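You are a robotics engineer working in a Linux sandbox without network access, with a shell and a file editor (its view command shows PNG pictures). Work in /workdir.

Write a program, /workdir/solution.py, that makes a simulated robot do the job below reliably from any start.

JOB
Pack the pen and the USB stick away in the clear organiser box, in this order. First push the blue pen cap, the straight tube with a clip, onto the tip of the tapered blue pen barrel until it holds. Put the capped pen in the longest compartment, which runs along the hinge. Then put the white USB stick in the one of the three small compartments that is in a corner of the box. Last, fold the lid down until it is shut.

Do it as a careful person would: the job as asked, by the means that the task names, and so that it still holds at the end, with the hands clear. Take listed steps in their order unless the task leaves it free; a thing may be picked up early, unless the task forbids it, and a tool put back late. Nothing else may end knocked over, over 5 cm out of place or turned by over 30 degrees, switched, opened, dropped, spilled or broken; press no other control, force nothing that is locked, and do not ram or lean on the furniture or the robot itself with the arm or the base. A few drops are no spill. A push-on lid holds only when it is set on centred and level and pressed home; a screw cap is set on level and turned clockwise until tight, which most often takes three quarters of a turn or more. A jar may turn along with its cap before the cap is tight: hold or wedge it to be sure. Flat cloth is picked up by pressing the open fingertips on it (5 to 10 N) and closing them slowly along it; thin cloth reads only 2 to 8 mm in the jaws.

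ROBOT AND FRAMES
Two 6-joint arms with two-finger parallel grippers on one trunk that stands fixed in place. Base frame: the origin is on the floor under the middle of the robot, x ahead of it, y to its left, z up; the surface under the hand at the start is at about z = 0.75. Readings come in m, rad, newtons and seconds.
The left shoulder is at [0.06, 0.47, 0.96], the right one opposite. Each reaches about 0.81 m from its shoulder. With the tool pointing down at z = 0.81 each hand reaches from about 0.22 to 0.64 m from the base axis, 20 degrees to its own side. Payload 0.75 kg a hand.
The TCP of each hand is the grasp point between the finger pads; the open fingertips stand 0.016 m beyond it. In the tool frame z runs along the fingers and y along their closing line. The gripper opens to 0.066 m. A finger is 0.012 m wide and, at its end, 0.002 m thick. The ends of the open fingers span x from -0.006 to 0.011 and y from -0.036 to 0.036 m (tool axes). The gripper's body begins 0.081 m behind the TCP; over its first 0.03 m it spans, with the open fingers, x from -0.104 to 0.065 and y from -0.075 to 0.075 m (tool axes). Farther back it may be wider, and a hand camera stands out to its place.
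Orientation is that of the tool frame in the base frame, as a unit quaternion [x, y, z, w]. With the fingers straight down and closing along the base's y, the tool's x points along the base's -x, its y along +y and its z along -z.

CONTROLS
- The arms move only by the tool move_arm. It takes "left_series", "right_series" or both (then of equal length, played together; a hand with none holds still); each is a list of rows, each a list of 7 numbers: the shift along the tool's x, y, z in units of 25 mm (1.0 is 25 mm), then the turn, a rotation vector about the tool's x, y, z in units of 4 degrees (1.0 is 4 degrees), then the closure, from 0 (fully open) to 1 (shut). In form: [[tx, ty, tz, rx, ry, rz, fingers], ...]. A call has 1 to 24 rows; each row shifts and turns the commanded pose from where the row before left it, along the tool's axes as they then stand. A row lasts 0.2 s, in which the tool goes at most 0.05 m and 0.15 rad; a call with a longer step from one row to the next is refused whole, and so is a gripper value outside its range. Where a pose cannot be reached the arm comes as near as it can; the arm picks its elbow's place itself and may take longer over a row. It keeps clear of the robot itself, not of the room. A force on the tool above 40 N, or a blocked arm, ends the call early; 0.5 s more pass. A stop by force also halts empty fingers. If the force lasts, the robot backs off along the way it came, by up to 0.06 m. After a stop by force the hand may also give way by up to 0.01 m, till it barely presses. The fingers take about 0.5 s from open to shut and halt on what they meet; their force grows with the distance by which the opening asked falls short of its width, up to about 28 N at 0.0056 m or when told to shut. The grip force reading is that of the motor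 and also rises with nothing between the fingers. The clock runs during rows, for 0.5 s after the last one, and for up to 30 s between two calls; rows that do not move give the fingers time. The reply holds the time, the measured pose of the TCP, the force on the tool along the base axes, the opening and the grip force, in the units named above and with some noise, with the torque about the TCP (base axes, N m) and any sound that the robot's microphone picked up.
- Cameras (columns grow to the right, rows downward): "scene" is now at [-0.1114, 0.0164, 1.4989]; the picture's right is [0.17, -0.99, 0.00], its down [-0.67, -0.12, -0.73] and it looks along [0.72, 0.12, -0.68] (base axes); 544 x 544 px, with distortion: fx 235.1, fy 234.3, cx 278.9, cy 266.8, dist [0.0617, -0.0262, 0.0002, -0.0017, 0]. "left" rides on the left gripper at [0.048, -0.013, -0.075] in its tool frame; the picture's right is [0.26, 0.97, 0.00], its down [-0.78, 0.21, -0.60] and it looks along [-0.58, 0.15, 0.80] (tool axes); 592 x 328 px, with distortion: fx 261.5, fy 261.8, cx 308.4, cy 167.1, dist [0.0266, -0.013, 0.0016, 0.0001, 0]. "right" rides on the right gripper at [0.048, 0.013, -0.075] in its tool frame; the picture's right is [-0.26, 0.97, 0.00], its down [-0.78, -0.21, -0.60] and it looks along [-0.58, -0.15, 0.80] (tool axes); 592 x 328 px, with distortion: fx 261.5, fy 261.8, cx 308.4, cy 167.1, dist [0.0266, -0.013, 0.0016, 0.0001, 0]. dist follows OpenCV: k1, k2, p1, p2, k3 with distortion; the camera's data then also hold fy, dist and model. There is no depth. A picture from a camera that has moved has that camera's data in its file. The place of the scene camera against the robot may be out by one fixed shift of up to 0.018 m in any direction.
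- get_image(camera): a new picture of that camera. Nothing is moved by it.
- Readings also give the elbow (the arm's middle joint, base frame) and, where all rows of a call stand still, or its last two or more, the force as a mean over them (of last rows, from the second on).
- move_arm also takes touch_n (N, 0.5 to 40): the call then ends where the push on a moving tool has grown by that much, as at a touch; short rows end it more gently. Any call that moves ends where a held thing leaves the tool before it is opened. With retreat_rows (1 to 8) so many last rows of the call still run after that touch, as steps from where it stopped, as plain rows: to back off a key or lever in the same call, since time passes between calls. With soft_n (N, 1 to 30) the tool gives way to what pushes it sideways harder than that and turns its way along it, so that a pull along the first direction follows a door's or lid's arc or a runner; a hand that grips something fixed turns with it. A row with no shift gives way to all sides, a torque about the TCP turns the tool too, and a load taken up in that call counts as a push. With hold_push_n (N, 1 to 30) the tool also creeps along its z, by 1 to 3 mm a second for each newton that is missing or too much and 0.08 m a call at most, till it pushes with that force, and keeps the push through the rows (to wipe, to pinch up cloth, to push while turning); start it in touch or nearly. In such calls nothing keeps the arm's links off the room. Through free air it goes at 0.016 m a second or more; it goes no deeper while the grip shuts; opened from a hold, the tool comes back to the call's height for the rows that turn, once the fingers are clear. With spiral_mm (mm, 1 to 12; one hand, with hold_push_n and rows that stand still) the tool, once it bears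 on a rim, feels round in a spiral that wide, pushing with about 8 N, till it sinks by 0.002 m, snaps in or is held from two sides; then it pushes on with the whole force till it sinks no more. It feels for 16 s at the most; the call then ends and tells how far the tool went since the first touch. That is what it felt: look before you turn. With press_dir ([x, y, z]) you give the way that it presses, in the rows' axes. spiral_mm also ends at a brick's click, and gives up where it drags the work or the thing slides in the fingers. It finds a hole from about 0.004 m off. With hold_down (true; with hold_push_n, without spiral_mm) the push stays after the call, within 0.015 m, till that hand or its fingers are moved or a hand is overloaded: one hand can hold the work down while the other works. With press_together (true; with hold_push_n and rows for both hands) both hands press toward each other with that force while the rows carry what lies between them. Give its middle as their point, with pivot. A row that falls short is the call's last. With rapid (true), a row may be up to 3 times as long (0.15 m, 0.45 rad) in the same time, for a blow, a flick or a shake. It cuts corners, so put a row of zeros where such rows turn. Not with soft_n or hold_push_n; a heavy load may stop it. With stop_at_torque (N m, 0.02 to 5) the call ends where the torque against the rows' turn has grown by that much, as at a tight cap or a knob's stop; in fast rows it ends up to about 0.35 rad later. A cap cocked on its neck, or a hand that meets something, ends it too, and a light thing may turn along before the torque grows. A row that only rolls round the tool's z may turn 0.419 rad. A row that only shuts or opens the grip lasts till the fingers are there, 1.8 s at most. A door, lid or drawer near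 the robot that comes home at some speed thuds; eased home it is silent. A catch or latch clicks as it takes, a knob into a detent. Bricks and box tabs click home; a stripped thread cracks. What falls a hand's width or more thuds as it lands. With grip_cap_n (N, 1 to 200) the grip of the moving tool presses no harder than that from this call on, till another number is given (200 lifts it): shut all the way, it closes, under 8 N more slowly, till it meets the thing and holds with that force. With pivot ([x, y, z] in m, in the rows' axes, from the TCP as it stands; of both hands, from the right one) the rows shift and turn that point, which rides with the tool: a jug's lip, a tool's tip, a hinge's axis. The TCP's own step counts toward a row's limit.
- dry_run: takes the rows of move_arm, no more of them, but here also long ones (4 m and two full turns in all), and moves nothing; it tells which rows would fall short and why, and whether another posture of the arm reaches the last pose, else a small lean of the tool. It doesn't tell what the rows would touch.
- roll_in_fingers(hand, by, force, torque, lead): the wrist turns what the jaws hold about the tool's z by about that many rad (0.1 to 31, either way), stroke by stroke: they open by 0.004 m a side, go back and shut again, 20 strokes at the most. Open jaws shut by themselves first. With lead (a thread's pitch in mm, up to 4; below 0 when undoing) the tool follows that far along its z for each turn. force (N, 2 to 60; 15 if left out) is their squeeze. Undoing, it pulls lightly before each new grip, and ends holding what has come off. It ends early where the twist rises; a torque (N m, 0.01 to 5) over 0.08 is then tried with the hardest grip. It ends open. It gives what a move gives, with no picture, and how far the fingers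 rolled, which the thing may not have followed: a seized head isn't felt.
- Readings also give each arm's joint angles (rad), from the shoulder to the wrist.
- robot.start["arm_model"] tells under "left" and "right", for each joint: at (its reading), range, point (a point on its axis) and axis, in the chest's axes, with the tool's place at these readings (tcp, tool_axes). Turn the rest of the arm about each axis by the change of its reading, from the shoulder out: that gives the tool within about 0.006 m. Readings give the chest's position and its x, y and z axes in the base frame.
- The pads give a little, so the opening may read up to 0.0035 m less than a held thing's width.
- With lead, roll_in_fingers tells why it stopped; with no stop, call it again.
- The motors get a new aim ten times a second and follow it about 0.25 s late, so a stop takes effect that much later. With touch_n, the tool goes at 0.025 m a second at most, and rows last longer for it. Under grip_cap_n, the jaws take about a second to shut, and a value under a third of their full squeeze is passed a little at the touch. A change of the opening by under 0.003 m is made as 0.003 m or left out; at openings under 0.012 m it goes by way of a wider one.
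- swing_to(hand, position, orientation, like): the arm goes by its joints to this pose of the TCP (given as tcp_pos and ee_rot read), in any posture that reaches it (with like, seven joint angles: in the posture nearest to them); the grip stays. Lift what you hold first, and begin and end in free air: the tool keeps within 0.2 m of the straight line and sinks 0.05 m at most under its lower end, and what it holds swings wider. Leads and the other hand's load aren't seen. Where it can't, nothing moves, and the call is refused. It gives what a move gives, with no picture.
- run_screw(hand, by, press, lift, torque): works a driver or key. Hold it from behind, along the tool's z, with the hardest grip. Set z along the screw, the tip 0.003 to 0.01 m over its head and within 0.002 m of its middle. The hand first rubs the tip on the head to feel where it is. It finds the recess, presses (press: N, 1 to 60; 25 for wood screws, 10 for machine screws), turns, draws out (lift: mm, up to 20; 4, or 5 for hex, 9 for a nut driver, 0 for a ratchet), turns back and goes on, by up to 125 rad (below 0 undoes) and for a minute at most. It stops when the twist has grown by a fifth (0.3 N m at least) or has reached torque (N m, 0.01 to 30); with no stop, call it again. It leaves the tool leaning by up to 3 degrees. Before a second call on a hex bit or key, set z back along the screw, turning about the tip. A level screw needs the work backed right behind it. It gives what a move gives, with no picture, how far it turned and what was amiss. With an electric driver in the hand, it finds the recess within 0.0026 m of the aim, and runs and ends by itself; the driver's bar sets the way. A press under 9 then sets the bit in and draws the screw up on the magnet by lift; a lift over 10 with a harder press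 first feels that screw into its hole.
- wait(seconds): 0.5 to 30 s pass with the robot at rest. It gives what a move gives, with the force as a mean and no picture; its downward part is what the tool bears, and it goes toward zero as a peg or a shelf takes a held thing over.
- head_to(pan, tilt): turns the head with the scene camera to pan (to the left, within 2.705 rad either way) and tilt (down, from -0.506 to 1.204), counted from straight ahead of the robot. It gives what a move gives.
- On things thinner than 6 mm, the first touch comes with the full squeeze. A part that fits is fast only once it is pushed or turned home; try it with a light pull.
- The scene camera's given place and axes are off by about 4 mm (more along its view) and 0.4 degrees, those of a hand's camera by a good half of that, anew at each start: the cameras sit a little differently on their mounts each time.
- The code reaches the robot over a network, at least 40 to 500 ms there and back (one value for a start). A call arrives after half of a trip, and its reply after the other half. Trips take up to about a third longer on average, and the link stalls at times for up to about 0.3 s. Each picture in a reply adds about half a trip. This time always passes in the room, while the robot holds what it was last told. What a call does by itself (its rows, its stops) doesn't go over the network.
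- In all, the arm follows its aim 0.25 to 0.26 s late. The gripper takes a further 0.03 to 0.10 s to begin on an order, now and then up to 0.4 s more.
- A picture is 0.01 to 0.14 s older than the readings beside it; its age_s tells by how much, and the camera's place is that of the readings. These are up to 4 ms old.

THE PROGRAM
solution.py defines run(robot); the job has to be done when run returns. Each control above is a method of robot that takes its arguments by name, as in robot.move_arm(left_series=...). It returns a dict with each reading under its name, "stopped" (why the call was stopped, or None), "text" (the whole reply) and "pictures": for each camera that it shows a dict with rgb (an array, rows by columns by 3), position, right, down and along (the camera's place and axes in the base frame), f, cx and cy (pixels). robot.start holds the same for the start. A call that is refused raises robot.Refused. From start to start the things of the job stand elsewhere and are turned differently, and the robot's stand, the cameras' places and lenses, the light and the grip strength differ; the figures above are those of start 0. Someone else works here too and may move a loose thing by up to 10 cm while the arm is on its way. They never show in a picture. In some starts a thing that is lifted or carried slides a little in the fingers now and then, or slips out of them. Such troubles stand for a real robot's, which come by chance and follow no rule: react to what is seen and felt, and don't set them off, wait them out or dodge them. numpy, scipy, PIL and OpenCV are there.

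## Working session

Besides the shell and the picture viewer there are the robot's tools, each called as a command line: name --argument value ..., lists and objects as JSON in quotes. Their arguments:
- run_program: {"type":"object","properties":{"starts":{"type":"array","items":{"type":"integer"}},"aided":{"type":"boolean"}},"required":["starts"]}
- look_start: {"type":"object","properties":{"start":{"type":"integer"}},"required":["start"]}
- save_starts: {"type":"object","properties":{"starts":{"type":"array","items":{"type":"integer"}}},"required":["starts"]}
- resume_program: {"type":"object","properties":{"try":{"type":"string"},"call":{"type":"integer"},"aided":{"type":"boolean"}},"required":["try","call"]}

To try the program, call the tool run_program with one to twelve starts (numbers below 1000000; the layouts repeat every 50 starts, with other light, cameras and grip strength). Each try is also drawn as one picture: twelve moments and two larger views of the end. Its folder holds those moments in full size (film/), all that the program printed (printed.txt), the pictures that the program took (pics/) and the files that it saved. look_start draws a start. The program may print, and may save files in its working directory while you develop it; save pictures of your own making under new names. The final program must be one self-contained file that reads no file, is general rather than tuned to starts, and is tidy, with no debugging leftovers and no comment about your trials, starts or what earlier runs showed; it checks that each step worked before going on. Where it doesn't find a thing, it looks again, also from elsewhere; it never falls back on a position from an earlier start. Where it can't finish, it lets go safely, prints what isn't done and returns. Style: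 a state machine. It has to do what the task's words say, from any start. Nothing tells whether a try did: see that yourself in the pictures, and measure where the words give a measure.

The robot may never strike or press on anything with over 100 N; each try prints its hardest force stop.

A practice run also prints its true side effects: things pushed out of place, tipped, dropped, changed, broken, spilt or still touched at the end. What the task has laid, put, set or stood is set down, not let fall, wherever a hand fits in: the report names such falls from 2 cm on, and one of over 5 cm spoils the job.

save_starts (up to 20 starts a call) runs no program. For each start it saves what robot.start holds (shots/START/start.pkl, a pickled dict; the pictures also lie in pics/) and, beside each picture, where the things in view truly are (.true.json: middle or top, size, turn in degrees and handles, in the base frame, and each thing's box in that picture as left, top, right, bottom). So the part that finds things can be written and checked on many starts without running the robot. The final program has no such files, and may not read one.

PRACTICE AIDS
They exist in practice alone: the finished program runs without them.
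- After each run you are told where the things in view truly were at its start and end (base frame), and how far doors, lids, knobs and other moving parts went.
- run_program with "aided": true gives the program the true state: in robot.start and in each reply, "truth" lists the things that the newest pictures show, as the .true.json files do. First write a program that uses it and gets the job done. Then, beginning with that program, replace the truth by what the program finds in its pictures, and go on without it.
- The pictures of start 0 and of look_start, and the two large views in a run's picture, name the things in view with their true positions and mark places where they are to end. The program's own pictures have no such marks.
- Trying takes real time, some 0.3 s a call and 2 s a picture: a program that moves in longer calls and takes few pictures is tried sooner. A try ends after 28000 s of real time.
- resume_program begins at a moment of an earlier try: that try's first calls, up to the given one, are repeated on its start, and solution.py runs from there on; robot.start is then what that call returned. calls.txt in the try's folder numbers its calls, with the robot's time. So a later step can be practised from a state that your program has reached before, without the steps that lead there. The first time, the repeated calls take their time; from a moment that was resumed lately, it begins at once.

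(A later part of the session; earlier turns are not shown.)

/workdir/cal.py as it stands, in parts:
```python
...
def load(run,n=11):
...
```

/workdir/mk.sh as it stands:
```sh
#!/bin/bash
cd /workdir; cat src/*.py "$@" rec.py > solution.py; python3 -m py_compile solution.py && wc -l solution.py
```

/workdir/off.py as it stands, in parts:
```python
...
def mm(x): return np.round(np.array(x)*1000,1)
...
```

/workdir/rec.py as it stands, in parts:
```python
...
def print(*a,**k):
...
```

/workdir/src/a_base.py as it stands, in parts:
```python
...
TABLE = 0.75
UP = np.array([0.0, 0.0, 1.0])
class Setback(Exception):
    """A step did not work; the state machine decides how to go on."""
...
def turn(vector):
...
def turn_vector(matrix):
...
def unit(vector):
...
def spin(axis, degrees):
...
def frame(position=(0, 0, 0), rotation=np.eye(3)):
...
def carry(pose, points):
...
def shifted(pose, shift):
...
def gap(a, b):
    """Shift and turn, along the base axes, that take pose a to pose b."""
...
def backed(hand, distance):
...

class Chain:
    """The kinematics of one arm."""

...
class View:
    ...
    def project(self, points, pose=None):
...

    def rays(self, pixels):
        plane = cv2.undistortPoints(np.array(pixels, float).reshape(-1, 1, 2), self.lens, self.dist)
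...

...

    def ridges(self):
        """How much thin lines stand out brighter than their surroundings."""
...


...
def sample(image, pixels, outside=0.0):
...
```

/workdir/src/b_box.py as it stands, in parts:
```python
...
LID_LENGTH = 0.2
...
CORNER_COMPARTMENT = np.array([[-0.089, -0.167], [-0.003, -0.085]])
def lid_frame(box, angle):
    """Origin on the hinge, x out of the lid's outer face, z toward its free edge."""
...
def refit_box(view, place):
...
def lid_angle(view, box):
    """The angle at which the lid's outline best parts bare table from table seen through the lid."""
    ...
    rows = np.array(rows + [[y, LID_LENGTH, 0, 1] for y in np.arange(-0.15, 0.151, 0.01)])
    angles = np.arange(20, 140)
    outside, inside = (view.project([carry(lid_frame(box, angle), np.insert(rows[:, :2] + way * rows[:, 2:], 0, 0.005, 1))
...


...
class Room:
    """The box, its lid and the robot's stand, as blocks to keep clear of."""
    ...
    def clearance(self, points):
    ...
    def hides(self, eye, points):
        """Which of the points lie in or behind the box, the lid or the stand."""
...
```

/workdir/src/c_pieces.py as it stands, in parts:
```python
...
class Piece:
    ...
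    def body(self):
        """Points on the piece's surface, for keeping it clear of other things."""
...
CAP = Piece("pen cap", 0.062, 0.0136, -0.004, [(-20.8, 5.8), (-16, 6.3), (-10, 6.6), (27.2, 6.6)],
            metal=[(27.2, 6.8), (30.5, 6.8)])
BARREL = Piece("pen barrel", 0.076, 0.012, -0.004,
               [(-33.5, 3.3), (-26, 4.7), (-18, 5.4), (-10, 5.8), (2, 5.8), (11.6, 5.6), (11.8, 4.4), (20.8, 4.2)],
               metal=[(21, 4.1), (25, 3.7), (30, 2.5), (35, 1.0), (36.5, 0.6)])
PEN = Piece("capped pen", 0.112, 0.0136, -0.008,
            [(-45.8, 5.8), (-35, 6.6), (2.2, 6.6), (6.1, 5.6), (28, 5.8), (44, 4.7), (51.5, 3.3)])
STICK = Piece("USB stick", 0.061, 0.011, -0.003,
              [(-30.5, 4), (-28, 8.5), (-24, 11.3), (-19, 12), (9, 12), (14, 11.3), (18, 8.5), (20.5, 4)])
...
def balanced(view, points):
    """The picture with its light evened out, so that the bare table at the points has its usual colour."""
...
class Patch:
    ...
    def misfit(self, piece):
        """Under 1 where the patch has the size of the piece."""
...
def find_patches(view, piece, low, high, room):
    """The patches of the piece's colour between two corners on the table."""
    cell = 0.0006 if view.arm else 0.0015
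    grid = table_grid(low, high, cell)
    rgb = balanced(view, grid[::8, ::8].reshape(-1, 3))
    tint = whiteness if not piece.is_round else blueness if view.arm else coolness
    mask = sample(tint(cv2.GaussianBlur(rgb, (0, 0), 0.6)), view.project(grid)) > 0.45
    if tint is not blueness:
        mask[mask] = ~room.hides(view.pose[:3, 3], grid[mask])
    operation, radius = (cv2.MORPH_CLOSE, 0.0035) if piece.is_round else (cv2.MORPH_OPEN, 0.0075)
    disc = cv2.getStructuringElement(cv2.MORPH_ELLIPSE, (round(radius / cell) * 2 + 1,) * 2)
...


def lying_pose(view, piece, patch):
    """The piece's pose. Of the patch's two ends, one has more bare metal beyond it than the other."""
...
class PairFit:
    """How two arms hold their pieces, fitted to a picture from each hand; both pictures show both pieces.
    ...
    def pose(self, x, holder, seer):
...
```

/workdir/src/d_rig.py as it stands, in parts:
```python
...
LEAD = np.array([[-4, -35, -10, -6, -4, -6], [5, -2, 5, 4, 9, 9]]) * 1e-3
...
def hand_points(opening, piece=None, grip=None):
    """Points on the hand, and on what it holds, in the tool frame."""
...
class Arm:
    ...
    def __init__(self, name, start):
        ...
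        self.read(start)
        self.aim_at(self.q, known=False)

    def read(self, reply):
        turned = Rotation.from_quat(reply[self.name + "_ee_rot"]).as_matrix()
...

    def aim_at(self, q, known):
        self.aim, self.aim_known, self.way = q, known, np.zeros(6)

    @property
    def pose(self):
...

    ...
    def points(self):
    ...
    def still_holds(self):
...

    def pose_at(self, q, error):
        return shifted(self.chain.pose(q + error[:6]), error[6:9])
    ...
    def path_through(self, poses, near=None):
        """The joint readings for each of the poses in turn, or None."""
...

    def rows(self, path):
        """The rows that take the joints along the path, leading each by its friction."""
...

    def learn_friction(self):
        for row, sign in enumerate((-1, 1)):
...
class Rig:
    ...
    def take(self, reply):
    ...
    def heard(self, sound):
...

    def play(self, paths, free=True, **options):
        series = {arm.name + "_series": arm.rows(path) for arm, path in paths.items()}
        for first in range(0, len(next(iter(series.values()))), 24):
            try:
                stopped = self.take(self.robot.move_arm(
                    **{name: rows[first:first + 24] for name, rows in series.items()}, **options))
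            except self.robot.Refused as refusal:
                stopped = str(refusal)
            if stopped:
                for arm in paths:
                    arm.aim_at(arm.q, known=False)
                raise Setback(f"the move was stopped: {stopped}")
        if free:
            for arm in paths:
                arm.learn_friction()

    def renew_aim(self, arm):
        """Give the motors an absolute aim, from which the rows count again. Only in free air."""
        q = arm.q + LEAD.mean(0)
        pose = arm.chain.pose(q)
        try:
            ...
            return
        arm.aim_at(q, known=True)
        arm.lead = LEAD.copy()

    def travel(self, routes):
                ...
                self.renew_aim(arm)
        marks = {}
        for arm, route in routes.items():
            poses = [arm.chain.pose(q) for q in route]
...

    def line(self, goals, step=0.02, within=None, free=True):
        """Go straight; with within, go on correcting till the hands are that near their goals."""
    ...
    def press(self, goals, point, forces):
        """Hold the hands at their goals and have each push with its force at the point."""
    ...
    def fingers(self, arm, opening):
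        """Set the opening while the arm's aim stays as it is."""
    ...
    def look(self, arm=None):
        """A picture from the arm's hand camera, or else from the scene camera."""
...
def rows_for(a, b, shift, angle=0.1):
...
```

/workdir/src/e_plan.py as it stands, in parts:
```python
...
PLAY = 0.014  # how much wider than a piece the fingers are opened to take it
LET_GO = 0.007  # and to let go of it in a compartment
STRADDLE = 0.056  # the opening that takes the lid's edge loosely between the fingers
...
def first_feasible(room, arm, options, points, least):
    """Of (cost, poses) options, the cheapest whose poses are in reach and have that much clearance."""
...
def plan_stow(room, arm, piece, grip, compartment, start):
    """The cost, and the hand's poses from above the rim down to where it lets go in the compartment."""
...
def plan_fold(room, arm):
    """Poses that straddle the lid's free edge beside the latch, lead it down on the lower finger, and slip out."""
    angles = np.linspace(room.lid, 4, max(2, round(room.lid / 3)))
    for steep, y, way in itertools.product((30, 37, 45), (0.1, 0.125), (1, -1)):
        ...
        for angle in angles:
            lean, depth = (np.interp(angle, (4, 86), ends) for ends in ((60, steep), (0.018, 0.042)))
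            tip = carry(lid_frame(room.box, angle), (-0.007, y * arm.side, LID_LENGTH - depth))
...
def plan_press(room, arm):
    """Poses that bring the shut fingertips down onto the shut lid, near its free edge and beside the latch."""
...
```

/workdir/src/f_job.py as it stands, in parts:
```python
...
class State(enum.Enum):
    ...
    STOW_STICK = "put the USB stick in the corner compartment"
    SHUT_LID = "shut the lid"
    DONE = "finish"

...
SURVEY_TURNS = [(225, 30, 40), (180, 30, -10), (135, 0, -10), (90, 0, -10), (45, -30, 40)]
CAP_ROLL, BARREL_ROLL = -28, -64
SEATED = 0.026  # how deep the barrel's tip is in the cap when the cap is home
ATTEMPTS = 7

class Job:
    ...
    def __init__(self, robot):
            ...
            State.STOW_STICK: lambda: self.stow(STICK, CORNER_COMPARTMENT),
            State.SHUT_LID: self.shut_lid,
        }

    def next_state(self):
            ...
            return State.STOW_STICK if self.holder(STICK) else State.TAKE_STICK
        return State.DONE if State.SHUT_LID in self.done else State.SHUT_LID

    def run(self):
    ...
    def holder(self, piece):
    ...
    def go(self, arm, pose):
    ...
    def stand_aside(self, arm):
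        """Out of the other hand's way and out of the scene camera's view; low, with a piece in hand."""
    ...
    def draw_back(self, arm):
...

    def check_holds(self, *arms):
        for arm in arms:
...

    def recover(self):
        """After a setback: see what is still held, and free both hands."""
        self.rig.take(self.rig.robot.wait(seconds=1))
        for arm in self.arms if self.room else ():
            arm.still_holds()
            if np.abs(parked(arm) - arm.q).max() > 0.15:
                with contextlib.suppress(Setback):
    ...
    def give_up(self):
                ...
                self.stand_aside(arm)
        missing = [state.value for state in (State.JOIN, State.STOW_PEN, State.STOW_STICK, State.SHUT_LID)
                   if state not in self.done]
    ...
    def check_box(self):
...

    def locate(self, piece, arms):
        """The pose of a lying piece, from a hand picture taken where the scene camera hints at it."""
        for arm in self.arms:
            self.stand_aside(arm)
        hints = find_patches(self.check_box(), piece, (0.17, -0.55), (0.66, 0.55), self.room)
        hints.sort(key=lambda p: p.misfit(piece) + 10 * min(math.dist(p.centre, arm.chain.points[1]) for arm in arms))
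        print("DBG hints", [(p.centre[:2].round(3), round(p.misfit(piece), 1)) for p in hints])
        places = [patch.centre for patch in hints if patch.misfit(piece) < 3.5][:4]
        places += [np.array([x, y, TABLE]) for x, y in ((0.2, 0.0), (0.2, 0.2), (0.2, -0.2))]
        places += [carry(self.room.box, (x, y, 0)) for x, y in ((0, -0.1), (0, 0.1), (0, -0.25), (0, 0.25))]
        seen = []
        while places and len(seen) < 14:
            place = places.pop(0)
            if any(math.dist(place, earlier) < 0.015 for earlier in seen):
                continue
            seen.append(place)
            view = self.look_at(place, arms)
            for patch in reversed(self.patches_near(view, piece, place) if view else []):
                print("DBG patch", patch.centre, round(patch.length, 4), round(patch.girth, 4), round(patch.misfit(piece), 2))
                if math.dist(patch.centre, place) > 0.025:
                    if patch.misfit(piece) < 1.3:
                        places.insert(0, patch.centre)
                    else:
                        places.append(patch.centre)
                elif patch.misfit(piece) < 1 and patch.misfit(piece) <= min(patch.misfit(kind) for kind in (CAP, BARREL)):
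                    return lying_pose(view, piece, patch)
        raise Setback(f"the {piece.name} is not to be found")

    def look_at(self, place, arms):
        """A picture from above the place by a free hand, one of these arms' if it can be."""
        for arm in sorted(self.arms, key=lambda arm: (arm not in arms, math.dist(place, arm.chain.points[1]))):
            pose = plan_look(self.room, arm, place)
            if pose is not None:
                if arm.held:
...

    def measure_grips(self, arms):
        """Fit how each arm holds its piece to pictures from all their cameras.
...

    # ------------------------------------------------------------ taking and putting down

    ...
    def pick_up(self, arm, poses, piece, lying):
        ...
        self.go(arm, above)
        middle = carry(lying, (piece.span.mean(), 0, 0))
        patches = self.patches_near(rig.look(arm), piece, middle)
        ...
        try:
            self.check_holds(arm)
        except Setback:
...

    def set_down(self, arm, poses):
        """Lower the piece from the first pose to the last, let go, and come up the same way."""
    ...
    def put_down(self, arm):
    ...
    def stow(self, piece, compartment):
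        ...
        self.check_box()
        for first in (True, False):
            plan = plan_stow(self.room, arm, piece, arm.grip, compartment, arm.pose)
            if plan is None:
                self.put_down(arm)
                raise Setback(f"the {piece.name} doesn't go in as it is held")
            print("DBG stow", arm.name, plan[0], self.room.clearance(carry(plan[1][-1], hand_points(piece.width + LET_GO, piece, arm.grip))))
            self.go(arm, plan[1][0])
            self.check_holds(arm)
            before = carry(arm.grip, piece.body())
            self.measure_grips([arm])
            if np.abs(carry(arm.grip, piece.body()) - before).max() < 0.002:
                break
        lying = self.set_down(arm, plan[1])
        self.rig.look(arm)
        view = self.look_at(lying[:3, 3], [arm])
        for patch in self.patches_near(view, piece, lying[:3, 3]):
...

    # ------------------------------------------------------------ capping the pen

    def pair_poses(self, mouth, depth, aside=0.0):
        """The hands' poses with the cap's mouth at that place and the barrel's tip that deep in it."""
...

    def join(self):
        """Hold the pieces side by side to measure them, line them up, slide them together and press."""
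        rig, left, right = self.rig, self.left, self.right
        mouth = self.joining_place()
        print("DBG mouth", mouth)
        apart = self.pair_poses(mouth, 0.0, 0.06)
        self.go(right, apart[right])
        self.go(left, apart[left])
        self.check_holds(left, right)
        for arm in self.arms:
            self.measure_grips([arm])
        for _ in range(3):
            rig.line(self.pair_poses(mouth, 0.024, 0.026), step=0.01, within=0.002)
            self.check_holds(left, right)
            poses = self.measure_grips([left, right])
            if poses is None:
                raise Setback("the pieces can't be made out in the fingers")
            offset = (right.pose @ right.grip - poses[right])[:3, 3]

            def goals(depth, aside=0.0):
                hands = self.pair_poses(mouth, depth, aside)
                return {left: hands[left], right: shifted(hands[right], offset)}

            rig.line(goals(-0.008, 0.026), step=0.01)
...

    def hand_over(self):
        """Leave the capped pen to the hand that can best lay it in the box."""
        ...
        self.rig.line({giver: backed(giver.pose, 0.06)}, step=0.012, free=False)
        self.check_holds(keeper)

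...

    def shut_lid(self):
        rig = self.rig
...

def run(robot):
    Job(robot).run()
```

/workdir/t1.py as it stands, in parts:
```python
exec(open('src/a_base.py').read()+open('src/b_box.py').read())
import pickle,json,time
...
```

View /workdir/v/m.png

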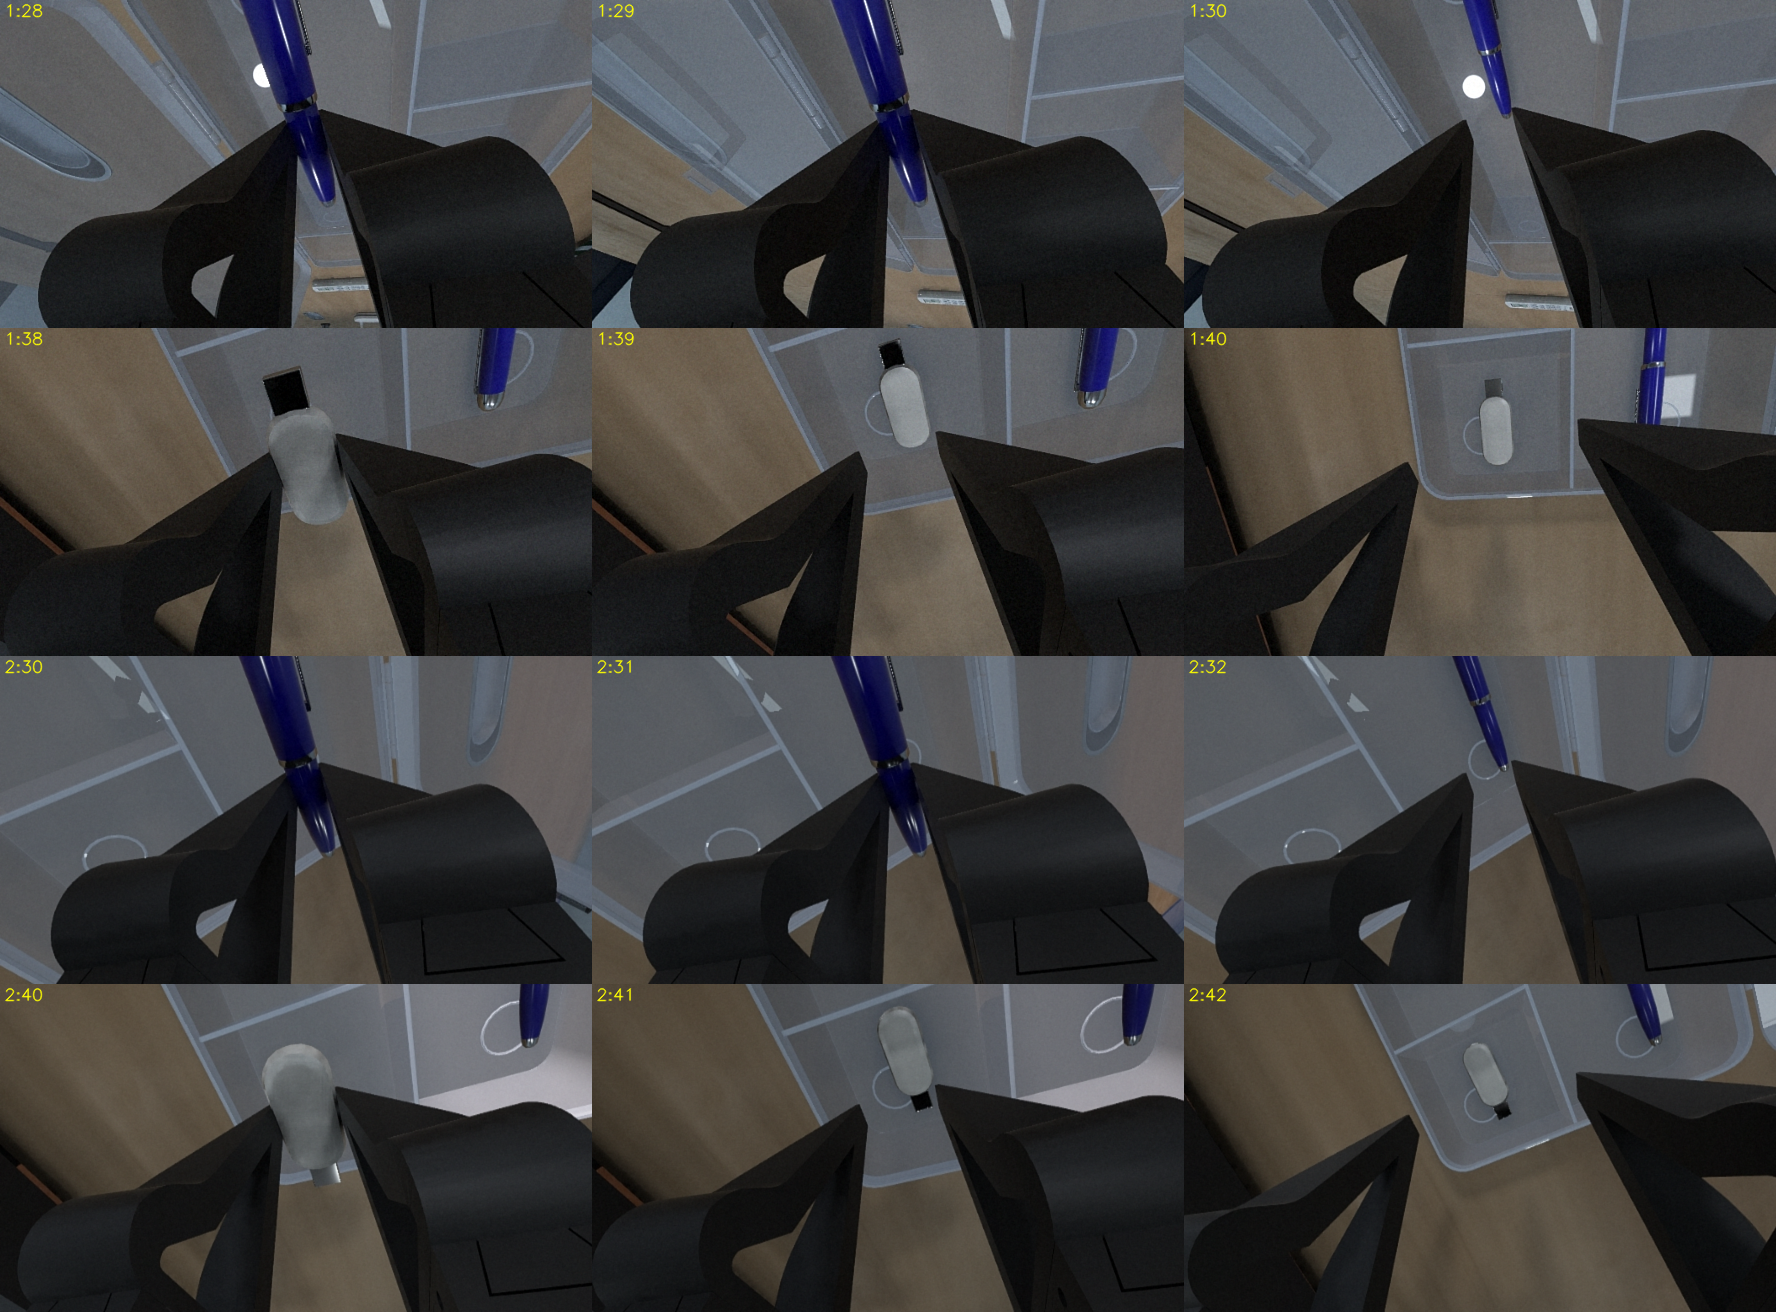

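```bash
cd /workdir; python3 - <<'E'
def sub(path, old, new, n=1):
    s=open(path).read()
    assert s.count(old)>=1, (path, old[:60])
    open(path,'w').write(s.replace(old,new) if n==0 else s.replace(old,new,n))
def cut(path, start, end, new):
    s=open(path).read(); a=s.index(start); b=s.index(end,a) if end else len(s)
    open(path,'w').write(s[:a]+new+s[b:])
# ---- base
cut('src/a_base.py','    def rays(self, pixels):','    def ridges(self):','')
sub('src/a_base.py','''class Chain:''','''def resampled(points, marks, at):
    """The rows of points, which stand at the marks, interpolated at other marks."""
    return np.transpose([np.interp(at, marks, column) for column in np.transpose(points)])


class Chain:''')
# ---- rig
cut('src/d_rig.py','    def rows(self, path):','    def learn_friction','''    def aims(self, path):
        """The motors' present aim, then those that take the joints along the path against friction and load."""
        aims, anchor, self.way = [self.aim], self.q, np.zeros(6)
        for q in path:
            moves = np.abs(q - anchor) > 0.001
            self.way, anchor = np.where(moves, np.sign(q - anchor), self.way), np.where(moves, q, anchor)
            aims.append(q + self.load + self.lead.mean(0) + self.way * np.diff(self.lead, axis=0)[0] / 2)
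        return aims

    def rows(self, aims):
        steps = [np.linalg.inv(a) @ b for a, b in itertools.pairwise(map(self.chain.pose, aims))]
        return [[*(step[:3, 3] / 0.025).tolist(), *(np.degrees(turn_vector(step[:3, :3])) / 4).tolist(), self.closure]
                for step in steps]

    def row_counts(self, path, shift, angle):
        """How many rows of that size each step of the path takes."""
        return [rows_for(a, b, shift, angle) + 1e-6 for a, b in itertools.pairwise(map(self.chain.pose, path))]

''')
cut('src/d_rig.py','    def play(self, paths','    def renew_aim','''    def play(self, paths, free=True, **options):
        """Take the arms along paths of equal length. Moves through free air teach the joints' friction."""
        aims = {arm: arm.aims(path) for arm, path in paths.items()}
        marks = np.cumsum([0, *np.ceil(np.max([arm.row_counts(aims[arm], 0.04, 0.13) for arm in aims], 0))])
        for first in range(0, int(marks[-1]), 24):
            parts = {arm: resampled(aims[arm], marks, np.arange(first, min(first + 24, marks[-1]) + 1)) for arm in aims}
            try:
                stopped = self.take(self.robot.move_arm(
                    **{arm.name + "_series": arm.rows(part) for arm, part in parts.items()}, **options))
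            except self.robot.Refused as refusal:
                raise Setback(f"a move was refused: {refusal}") from None
            for arm, part in parts.items():
                arm.aim, arm.aim_known = (arm.q, False) if stopped else (part[-1], arm.aim_known)
            if stopped:
                raise Setback(f"a move was stopped: {stopped}")
        if free:
            for arm in paths:
                arm.learn_friction()

''')
sub('src/d_rig.py','''        self.aim_at(self.q, known=False)

    def read''','''        self.aim, self.aim_known, self.way = self.q, False, np.zeros(6)

    def read''')
cut('src/d_rig.py','    def aim_at(self, q, known):','    @property','')
sub('src/d_rig.py','''        arm.aim_at(q, known=True)
        arm.lead = LEAD.copy()''','''        arm.aim, arm.aim_known, arm.lead = q, True, LEAD.copy()''')
cut('src/d_rig.py','        marks = {}\n','    def line(','''        marks = {arm: np.cumsum([0, *arm.row_counts(route, 0.025, 0.1)]) for arm, route in routes.items()}
        parts = np.linspace(0, 1, math.ceil(max(mark[-1] for mark in marks.values())) + 1)[1:]
        self.play({arm: resampled(route, marks[arm], parts * marks[arm][-1]) for arm, route in routes.items()})

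''')
# ---- pieces
cut('src/c_pieces.py','    tint = whiteness if not','    operation, radius','''    rgb, pixels = cv2.GaussianBlur(rgb, (0, 0), 0.6), view.project(grid)
    tint = whiteness if not piece.is_round else blueness if view.arm else coolness
    mask = sample(tint(rgb), pixels) > 0.45
    if tint is not blueness:
        red = sample(rgb[..., 0], pixels)
        ground = ndimage.grey_opening(red, (round(0.03 / cell),) * 2)
        stands_out = (red > 1.25 * ground) & (view.arm is not None)
        mask[mask] = stands_out[mask] | ~room.hides(view.pose[:3, 3], grid[mask])
''')
sub('src/c_pieces.py','''    """The patches of the piece's colour between two corners on the table."""''','''    """The patches of the piece's colour between two corners on the table.

    The box is pale and bluish itself: in it, only a hand's camera tells the pieces apart.
    """''')
sub('src/c_pieces.py','''    rgb = balanced(view, grid[::8, ::8].reshape(-1, 3))
    rgb, pixels = cv2.GaussianBlur(rgb, (0, 0), 0.6), view.project(grid)
''','''    rgb, pixels = cv2.GaussianBlur(balanced(view, grid[::8, ::8].reshape(-1, 3)), (0, 0), 0.6), view.project(grid)
''')
E
cat > t21.py <<'E'
from cal import *
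ims=[]
for run,ii in (('011_start1',(39,40)),('014_start2',(41,42))):
    L,C,rig,place,view=load(run); room=Room(place,86)
    for i in ii:
        v=view(i); c=carry(room.box,(*CORNER_COMPARTMENT.mean(0),0))
        print(run,i,[(mm(carry(np.linalg.inv(room.box),p.centre)),mm(p.length),mm(p.girth),round(p.misfit(STICK),2)) for p in find_patches(v,STICK,c-.15,c+.15,room)])
E
python3 t21.py
```

```text
011_start1 39 [(array([ -47.1, -135.3,    7. ]), np.float64(49.2), np.float64(21.3), 0.32)]
011_start1 40 [(array([ -47.3, -133.8,    7. ]), np.float64(48.6), np.float64(20.9), 0.44), (array([  76.6, -119.2,    7. ]), np.float64(28.8), np.float64(18.3), 3.78)]
014_start2 41 [(array([ -45.3, -114.3,    7. ]), np.float64(50.2), np.float64(21.2), 0.2), (array([  71.5, -169.7,    7. ]), np.float64(64.7), np.float64(20.8), 2.3), (array([  91.2, -133.1,    7. ]), np.float64(26.5), np.float64(14.9), 4.38)]
014_start2 42 [(array([ -46.3, -113.5,    7. ]), np.float64(48.4), np.float64(20.4), 0.54)]
```

```bash
cd /workdir; cat > edit.py <<'E'
def sub(path, old, new, n=1):
    path='/workdir/src/'+path
    s=open(path).read()
    assert s.count(old)>=1, (path, old[:60])
    open(path,'w').write(s.replace(old,new) if n==0 else s.replace(old,new,n))
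def cut(path, start, end, new):
    path='/workdir/src/'+path
    s=open(path).read(); a=s.index(start); b=s.index(end,a) if end else len(s)
    open(path,'w').write(s[:a]+new+s[b:])
E
python3 - <<'E'
from edit import *
F='f_job.py'
cut(F,'    def measure_grips(self, arms):','    # ------------------------------------------------------------ taking','')
cut(F,'    def pair_poses(self','    def hand_over','''    def join(self):
        """Hold the pieces side by side to measure them, slide them together and press till the cap snaps."""
        left, right = self.arms
        if self.setbacks[State.JOIN] % 3 == 2:
            for arm in self.arms:
                self.put_down(arm)
                self.stand_aside(arm)
            raise Setback("cap and barrel were laid down to be taken anew")
        capping = Capping(self.rig, self.room)
        self.go(right, capping.barrel_hand(capping.cap_hand(), 0.0, 0.06))
        self.go(left, capping.cap_hand())
        capping.measure()
        try:
            capping.enter()
            capping.press_home()
        except Setback:
            with contextlib.suppress(Setback):
                capping.withdraw()
            raise
        self.done.add(State.JOIN)
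        self.hand_over()

''')
cut(F,'    def check_holds(self, *arms):','    def recover','')
s=open('src/f_job.py').read()
s=s.replace('self.check_holds(arm)','arm.check_hold()').replace('self.check_holds(keeper)','keeper.check_hold()')
open('src/f_job.py','w').write(s)
sub('d_rig.py','''    def pose_at(self''','''    def check_hold(self):
        piece = self.held
        if not self.still_holds():
            raise Setback(f"the {piece.name} is not in the fingers")

    def pose_at(self''')
sub(F,'''CAP_ROLL, BARREL_ROLL = -28, -64
SEATED = 0.026  # how deep the barrel's tip is in the cap when the cap is home
ATTEMPTS = 7''','ATTEMPTS = 8')
open('src/e_zcap.py','w').write('''

# ---------------------------------------------------------------- capping the pen

class Capping:
    """The left hand holds the cap still, mouth forward; the right hand brings the barrel to it.

    The hands lean apart at right angles, so each one's camera shows what the other's can't.
    A depth is how far the barrel's tip is past the cap's mouth.
    """

    CAP_ROLL, BARREL_ROLL = -28, -64
    SEATED = 0.026
    ABREAST = (0.024, 0.026)  # depth and distance aside at which both cameras see both pieces

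    def __init__(self, rig, room):
        self.rig, (self.left, self.right) = rig, rig.arms
        self.offset = np.zeros(3)
        stages = [(0.0, 0.06), self.ABREAST, (-0.015, 0.026), (-0.015,), (self.SEATED + 0.01,)]
        for z, x, y in itertools.product(np.arange(0.82, 0.9, 0.015), (0.28, 0.265, 0.3), (0.04, 0.0)):
            self.cap = frame((x - CAP.length / 2, y, z), spin("x", self.CAP_ROLL))
            hands = [self.cap_hand()], [self.barrel_hand(self.cap_hand(), *stage) for stage in stages]
            if all(first_feasible(room, arm, [(0, poses)], arm.points, 0.012) for arm, poses in zip(rig.arms, hands)):
                print("DBG mouth", x, y, z)
                return
        raise Setback("there is no room to join the pen")

    def cap_hand(self):
        return self.cap @ np.linalg.inv(self.left.grip)

    def barrel_hand(self, cap_hand, depth, aside=0.0):
        barrel = frame(((CAP.length + BARREL.length) / 2 - depth, 0, 0),
                       spin("z", 180) @ spin("x", self.CAP_ROLL + self.BARREL_ROLL))
        barrel = shifted(barrel, aside * unit(barrel[:3, 2] - UP))
        return shifted(cap_hand @ self.left.grip @ barrel @ np.linalg.inv(self.right.grip), -self.offset)

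    @staticmethod
    def tip(barrel_in_cap):
        """The depth of the barrel's tip, and how far it is off the cap's axis."""
        x, y, z = carry(barrel_in_cap, (BARREL.length / 2, 0, 0))
        return CAP.length / 2 - x, math.hypot(y, z)

    def tip_as_read(self):
        barrel = shifted(self.right.pose @ self.right.grip, self.offset)
        return self.tip(np.linalg.inv(self.left.pose @ self.left.grip) @ barrel)

    def bring(self, depth, aside=0.0, **how):
        self.rig.line({self.right: self.barrel_hand(self.left.pose, depth, aside)}, **how)
        print("DBG bring", depth, aside, np.round(self.tip_as_read(), 4))
        for arm in self.rig.arms:
            arm.check_hold()

    def fit(self):
        fit = PairFit([self.rig.look(arm) for arm in self.rig.arms], self.offset)
        print("DBG fit", (fit.x[:13] * 1000).round(1), list(fit.supports.values()), np.round(self.tip(fit.second_in_first), 4))
        return fit

    def measure(self):
        """Learn how the pieces sit in the fingers; if that moves the hands much, look once more."""
        for _ in range(3):
            self.rig.line({self.left: self.cap_hand()}, step=0.01, within=0.003)
            self.bring(*self.ABREAST, step=0.01, within=0.003)
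            fit = self.fit()
            if min(fit.supports.values()) < 15:
                raise Setback("the pieces can't be made out in the fingers")
            change = max(np.abs(carry(grip - arm.grip, arm.held.body())).max()
                         for arm, grip in zip(self.rig.arms, fit.grips))
            (self.left.grip, self.right.grip), self.offset = fit.grips, fit.offset
            if change < 0.003:
                return

    def enter(self):
        self.bring(-0.013, self.ABREAST[1], step=0.01)
        self.bring(-0.013, step=0.01)
        self.bring(-0.004, step=0.003, within=0.0008)
        self.bring(0.003, step=0.002, within=0.0012, free=False)
        self.bring(0.014, step=0.002, free=False)
        depth, off_axis = self.tip(self.fit().second_in_first)
        if depth < 0.004 or off_axis > 0.005:
            raise Setback("the tip missed the cap's mouth")

    def press_home(self):
        rig, left, right = self.rig, self.left, self.right
        rig.sounds.clear()
        self.bring(self.SEATED - 0.002, step=0.002, free=False)
        still = left.pose
        mouth, axis = carry(still @ left.grip, (CAP.length / 2, 0, 0)), (still @ left.grip)[:3, 0]
        for force in range(6, 27, 2):
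            depth = self.tip_as_read()[0]
            if rig.heard("snap") or depth > self.SEATED + 0.01:
                break
            rig.press({left: still, right: self.barrel_hand(still, depth)}, mouth, {left: force * axis, right: -force * axis})
            print("DBG press", force, np.round(self.tip_as_read(), 4), left.force, right.force)
        rig.press({left: left.pose, right: right.pose}, mouth, {left: axis, right: -axis})
        if not rig.heard("snap") or rig.heard("pop"):
            raise Setback("the cap did not snap on")

    def withdraw(self):
        axis = (self.left.pose @ self.left.grip)[:3, 0]
        self.rig.line({self.right: shifted(self.right.pose, (self.tip_as_read()[0] + 0.015) * axis)}, step=0.005, free=False)
''')
# locate / search
cut(F,'    def locate(self, piece, arms):','    def look_at','''    def locate(self, piece, arms):
        """The pose of a lying piece: sought where the scene camera hints at it, then where that camera can't see."""
        for arm in self.arms:
            self.stand_aside(arm)
        hints = find_patches(self.check_box(), piece, (0.17, -0.55), (0.66, 0.55), self.room)
        hints.sort(key=lambda p: p.misfit(piece) + 10 * min(math.dist(p.centre, arm.chain.points[1]) for arm in arms))
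        print("DBG hints", [(p.centre[:2].round(3), round(p.misfit(piece), 1)) for p in hints])
        places = [patch.centre for patch in hints if patch.misfit(piece) < 3.5][:4]
        places += [np.array([x, y, TABLE]) for x, y in ((0.2, 0.0), (0.2, 0.2), (0.2, -0.2))]
        places += [carry(self.room.box, (x, y, 0)) for x, y in ((0, -0.1), (0, 0.1), (0, -0.25), (0, 0.25))]
        return self.search(piece, arms, places)

    def search(self, piece, arms, places):
        """The pose of a lying piece, from a hand picture taken right above it. Tries the places in turn."""
        seen = []
        while places and len(seen) < 14:
            place = places.pop(0)
            if any(math.dist(place, earlier) < 0.015 for earlier in seen):
                continue
            seen.append(place)
            view = self.look_at(place, arms)
            for patch in reversed(self.patches_near(view, piece, place) if view else []):
                print("DBG patch", patch.centre, round(patch.length, 4), round(patch.girth, 4), round(patch.misfit(piece), 2))
                if math.dist(patch.centre, place) > 0.025:
                    if patch.misfit(piece) < 1.3:
                        places.insert(0, patch.centre)
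                    elif patch.misfit(piece) < 4:
                        places.append(patch.centre)
                elif patch.misfit(piece) < 1 and patch.misfit(piece) <= min(patch.misfit(kind) for kind in (CAP, BARREL)):
                    return lying_pose(view, piece, patch)
        raise Setback(f"the {piece.name} is not to be found")

''')
cut(F,'        middle = carry(lying, (piece.span.mean(), 0, 0))','    def set_down','''        patches = self.patches_near(rig.look(arm), piece, lying[:3, 3])
        shifts = [carry(np.linalg.inv(lying), patch.centre)[:2] - (piece.span.mean(), 0)
                  for patch in patches if abs(patch.axis @ lying[:3, 0]) > 0.98]
        print("DBG again", np.round(shifts, 4), [round(p.misfit(piece), 2) for p in patches])
        if not any(np.all(np.abs(shift) < (0.007, 0.004)) for shift in shifts):
            raise Setback(f"the {piece.name} is no longer where it was")
        rig.fingers(arm, piece.width + PLAY)
        rig.line({arm: near})
        rig.line({arm: backed(on, 0.006)}, step=0.008, within=0.0015)
        self.touch_down(arm, on)
        print("DBG on", (gap(on, arm.pose) * 1000).round(1))
        along = (np.linalg.inv(arm.pose) @ lying)[0, 3]
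        rig.fingers(arm, 0)
        print("DBG opening", arm.opening, arm.squeeze)
        arm.held, arm.grip = piece, np.linalg.inv(on) @ lying
        arm.grip[:2, 3] = along, 0
        if not arm.still_holds():
            rig.fingers(arm, piece.width + PLAY)
            raise Setback(f"the fingers missed the {piece.name}")
        self.draw_back(arm)
        arm.check_hold()
        rig.look(arm)  # DBG

    def touch_down(self, arm, on):
        """Feel for the table with the fingertips; what it shows corrects the arm's height."""
        self.rig.line({arm: on}, step=0.003, free=False)
        self.rig.press({arm: on}, on[:3, 3], {arm: -5 * UP})
        height = arm.pose[2, 3] - on[2, 3]
        print("DBG touch", (gap(on, arm.pose) * 1000).round(1), arm.force)
        if height > 0.006:
            raise Setback("the fingertips came down on something")
        arm.error[8] -= height
        self.rig.line({arm: on}, within=0.001, free=False)

''')
cut(F,'        for first in (True, False):','    # ------------------------------------------------------------ capping','''        plan = plan_stow(self.room, arm, piece, arm.grip, compartment, arm.pose)
        if plan is None:
            self.put_down(arm)
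            raise Setback(f"the {piece.name} doesn't go in as it is held")
        print("DBG stow", arm.name, plan[0], self.room.clearance(carry(plan[1][-1], hand_points(piece.width + LET_GO, piece, arm.grip))))
        self.go(arm, plan[1][0])
        arm.check_hold()
        print("DBG above", [(p - self.room.place, s) for p, s in (refit_box(self.rig.look(a), self.room.place) for a in (None, arm))])
        place = self.set_down(arm, plan[1])[:3, 3]
        around = [place + shift for shift in 0.02 * np.array([[0, 0, 0], [-1, 0, 0], [0, -1, 0], [0, 1, 0]])]
        if not self.lies_in(compartment, piece, self.search(piece, [arm], around)):
            raise Setback(f"the {piece.name} is not in its compartment")

''')
cut(F,'    def shut_lid(self):','\n\ndef run(robot)','''    def fold_lid(self):
        """Take the lid's edge loosely between the fingers, lead it down, and slip the lower finger out."""
        rig = self.rig
        for arm in self.arms:
            self.stand_aside(arm)
        angle, score = lid_angle(self.check_box(), self.room.box)
        print("DBG lid", angle, score)
        if score > 0.6:
            self.room = Room(self.room.place, angle)
        edge = carry(lid_frame(self.room.box, self.room.lid), (0, 0, LID_LENGTH))
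        for arm in sorted(self.arms, key=lambda arm: math.dist(edge, arm.chain.points[1])):
            poses = plan_fold(self.room, arm)
            if poses:
                break
        else:
            raise Setback("the lid is out of reach")
        rig.fingers(arm, STRADDLE)
        self.go(arm, poses[0])
        rig.line({arm: poses[0]}, within=0.002)
        print("DBG above", [(p - self.room.place, s) for p, s in (refit_box(self.rig.look(a), self.room.place) for a in (None, arm))])
        rig.line({arm: poses[1]}, step=0.01, free=False)
        rig.play({arm: arm.path_through(poses[2:-4], arm.q)}, free=False)
        rig.line({arm: poses[-2]}, step=0.004, within=0.002, free=False)
        print("DBG fold", (gap(poses[-2], arm.pose) * 1000).round(1), arm.force)
        rig.line({arm: poses[-1]}, step=0.003, free=False)
        rig.line({arm: shifted(arm.pose, 0.07 * UP)})
        self.stand_aside(arm)

    def try_lid(self):
        """See that the lid no longer stands, and feel with the fingertips that it lies on the box."""
        rig = self.rig
        angle, score = lid_angle(self.check_box(), self.room.box)
        print("DBG lid", angle, score)
        plans = [(arm, plan_press(self.room, arm)) for arm in self.arms]
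        arm, (above, on) = next(((arm, poses) for arm, poses in plans if poses), (None, (None, None)))
        if arm is None:
            raise Setback("the lid is out of reach")
        rig.fingers(arm, 0.004)
        self.go(arm, above)
        rig.line({arm: backed(on, 0.008)}, step=0.01, within=0.002)
        rig.line({arm: backed(on, -0.003)}, step=0.003, free=False)
        rig.press({arm: backed(on, -0.003)}, on[:3, 3], {arm: -8 * UP})
        height = arm.pose[2, 3] - on[2, 3]
        print("DBG on lid", (gap(on, arm.pose) * 1000).round(1), arm.force)
        rig.line({arm: above}, step=0.01, free=False)
        self.stand_aside(arm)
        if abs(height) > 0.005:
            if height < 0:
                self.done.discard(State.FOLD_LID)
            raise Setback("the lid is not shut")
''')
sub(F,'''    SHUT_LID = "shut the lid"
''','''    FOLD_LID = "fold the lid down"
    TRY_LID = "make sure that the lid is shut"
''')
sub(F,'''            State.SHUT_LID: self.shut_lid,
''','''            State.FOLD_LID: self.fold_lid,
            State.TRY_LID: self.try_lid,
''')
sub(F,'''        return State.DONE if State.SHUT_LID in self.done else State.SHUT_LID
''','''        return next((state for state in (State.FOLD_LID, State.TRY_LID) if state not in self.done), State.DONE)
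''')
sub(F,'State.STOW_STICK, State.SHUT_LID)','State.STOW_STICK, State.FOLD_LID, State.TRY_LID)')
sub(F,'''        self.rig.take(self.rig.robot.wait(seconds=1))
''','''        self.rig.take(self.rig.robot.wait(seconds=1))
        if self.rig.heard("pop") and not self.holder(PEN):
            self.done.discard(State.JOIN)
''')
sub('e_plan.py','angles = np.linspace(room.lid, 4, max(2, round(room.lid / 3)))','angles = np.linspace(room.lid, 5.5, 28)')
sub('e_plan.py','np.interp(angle, (4, 86), ends) for ends in ((60, steep), (0.018, 0.042))','np.interp(angle, (5.5, 86), ends) for ends in ((54, steep), (0.018, 0.042))')
sub('b_box.py','angles = np.arange(20, 140)','angles = np.arange(70, 106)')
E
./mk.sh; sed -n '/def hand_over/,/the lid$/p' src/f_job.py | head -20
```

```text
1573 solution.py
    def hand_over(self):
        """Leave the capped pen to the hand that can best lay it in the box."""
        grips = {self.left: self.left.grip @ np.linalg.inv(CAP_IN_PEN),
                 self.right: self.right.grip @ np.linalg.inv(BARREL_IN_PEN)}
        plans = {arm: plan_stow(self.room, arm, PEN, grips[arm], LONG_COMPARTMENT, arm.pose) for arm in self.arms}
        print("DBG plans", [plan and plan[0] for plan in plans.values()])
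        keeper = min(self.arms, key=lambda arm: plans[arm][0] if plans[arm] else math.inf)
        giver = self.other(keeper)
        self.rig.fingers(giver, 0.035)
        keeper.held, keeper.grip, giver.held = PEN, grips[keeper], None
        self.rig.line({giver: backed(giver.pose, 0.06)}, step=0.012, free=False)
        keeper.check_hold()

    # ------------------------------------------------------------ the lid
```

run_program --starts '[3,4,5]' --aided true

```text
start 3: the program ran to its end; ended at 250 s after 171 calls; force stops 0; side effects: none; picture: runs/015_start3/film.png
truly, at the start (base frame, m): pen barrel middle [0.29, 0.0, 0.756], turned -90.0 degrees; organiser's long back compartment top [0.504, 0.018, 0.752], turned -90.0 degrees; wide USB stick middle [0.347, -0.149, 0.755], turned 31.0 degrees; organiser's right small compartment top [0.411, -0.056, 0.752], turned -90.0 degrees; organiser lid middle [0.564, 0.07, 0.904], turned to 86.0 degrees (shut 0.0, open 191.0); organiser latch middle [0.543, 0.07, 1.01], turned to 26.0 degrees (shut 0.0, open 80.0); pen cap middle [0.259, 0.15, 0.758], turned -90.0 degrees; organiser box middle [0.457, 0.07, 0.777], turned -90.0 degrees
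truly, at the end (base frame, m): pen barrel middle [0.537, -0.041, 0.759], turned 180.0 degrees; organiser's long back compartment top [0.506, 0.016, 0.752], turned -90.0 degrees; wide USB stick middle [0.415, -0.055, 0.757], turned 95.0 degrees; organiser's right small compartment top [0.412, -0.058, 0.752], turned -90.0 degrees; organiser lid middle [0.461, 0.068, 0.813], turned to -0.0 degrees (shut 0.0, open 191.0); organiser latch middle [0.354, 0.068, 0.8], turned to 26.0 degrees (shut 0.0, open 80.0); organiser box middle [0.459, 0.068, 0.777], turned -90.0 degrees
truly, parts that move: organiser lid turns from 0 (shut) to 191 (open) degrees: 86 at the start, -0 to 86 on the way, -0 at the end; organiser latch turns from 0 (shut) to 80 (open) degrees: 26 at the start, 26 to 26 on the way, 26 at the end
[86] TEXT heard: snap
[156] TEXT heard: thud
[171] Done: the capped pen and the USB stick are in their compartments and the lid is shut.

start 4: the program ran to its end; ended at 269 s after 165 calls; force stops 0; side effects: none; picture: runs/015_start4/film.png
truly, at the start (base frame, m): pen barrel middle [0.29, 0.05, 0.756], turned -90.0 degrees; organiser's long back compartment top [0.504, 0.068, 0.752], turned -90.0 degrees; wide USB stick middle [0.395, -0.116, 0.755], turned 65.0 degrees; organiser's right small compartment top [0.411, -0.006, 0.752], turned -90.0 degrees; organiser lid middle [0.564, 0.12, 0.904], turned to 86.0 degrees (shut 0.0, open 191.0); organiser latch middle [0.543, 0.12, 1.01], turned to 26.0 degrees (shut 0.0, open 80.0); pen cap middle [0.259, 0.2, 0.758], turned -90.0 degrees; organiser box middle [0.457, 0.12, 0.777], turned -90.0 degrees
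truly, at the end (base frame, m): pen barrel middle [0.543, 0.126, 0.759], turned -179.0 degrees; organiser's long back compartment top [0.505, 0.067, 0.752], turned -90.0 degrees; wide USB stick middle [0.416, -0.011, 0.757], turned 93.0 degrees; organiser's right small compartment top [0.411, -0.008, 0.752], turned -90.0 degrees; organiser lid middle [0.461, 0.119, 0.813], turned to -0.0 degrees (shut 0.0, open 191.0); organiser latch middle [0.354, 0.119, 0.8], turned to 26.0 degrees (shut 0.0, open 80.0); organiser box middle [0.458, 0.119, 0.777], turned -90.0 degrees
truly, parts that move: organiser lid turns from 0 (shut) to 191 (open) degrees: 86 at the start, -0 to 86 on the way, -0 at the end; organiser latch turns from 0 (shut) to 80 (open) degrees: 26 at the start, 26 to 26 on the way, 26 at the end
[85] TEXT heard: snap
[153] TEXT heard: thud
[165] Done: the capped pen and the USB stick are in their compartments and the lid is shut.

start 5: the program ran to its end; ended at 227 s after 163 calls; force stops 0; side effects: none; picture: runs/015_start5/film.png
truly, at the start (base frame, m): pen barrel middle [0.29, 0.0, 0.756], turned -90.0 degrees; organiser's long back compartment top [0.504, 0.018, 0.752], turned -90.0 degrees; wide USB stick middle [0.306, -0.292, 0.755], turned 83.0 degrees; organiser's right small compartment top [0.411, -0.056, 0.752], turned -90.0 degrees; organiser lid middle [0.564, 0.07, 0.904], turned to 86.0 degrees (shut 0.0, open 191.0); organiser latch middle [0.543, 0.07, 1.01], turned to 26.0 degrees (shut 0.0, open 80.0); pen cap middle [0.259, 0.15, 0.758], turned -90.0 degrees; organiser box middle [0.457, 0.07, 0.777], turned -90.0 degrees
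truly, at the end (base frame, m): pen barrel middle [0.536, 0.076, 0.759], turned -176.0 degrees; organiser's long back compartment top [0.504, 0.018, 0.752], turned -90.0 degrees; wide USB stick middle [0.412, -0.061, 0.757], turned 88.0 degrees; organiser's right small compartment top [0.41, -0.057, 0.752], turned -90.0 degrees; organiser lid middle [0.46, 0.07, 0.813], turned to -0.0 degrees (shut 0.0, open 191.0); organiser latch middle [0.353, 0.07, 0.8], turned to 26.0 degrees (shut 0.0, open 80.0); organiser box middle [0.457, 0.07, 0.777], turned -90.0 degrees
truly, parts that move: organiser lid turns from 0 (shut) to 191 (open) degrees: 86 at the start, -0 to 86 on the way, -0 at the end; organiser latch turns from 0 (shut) to 80 (open) degrees: 26 at the start, 26 to 26 on the way, 26 at the end
[87] TEXT heard: snap
[152] TEXT heard: thud
[163] Done: the capped pen and the USB stick are in their compartments and the lid is shut.
```

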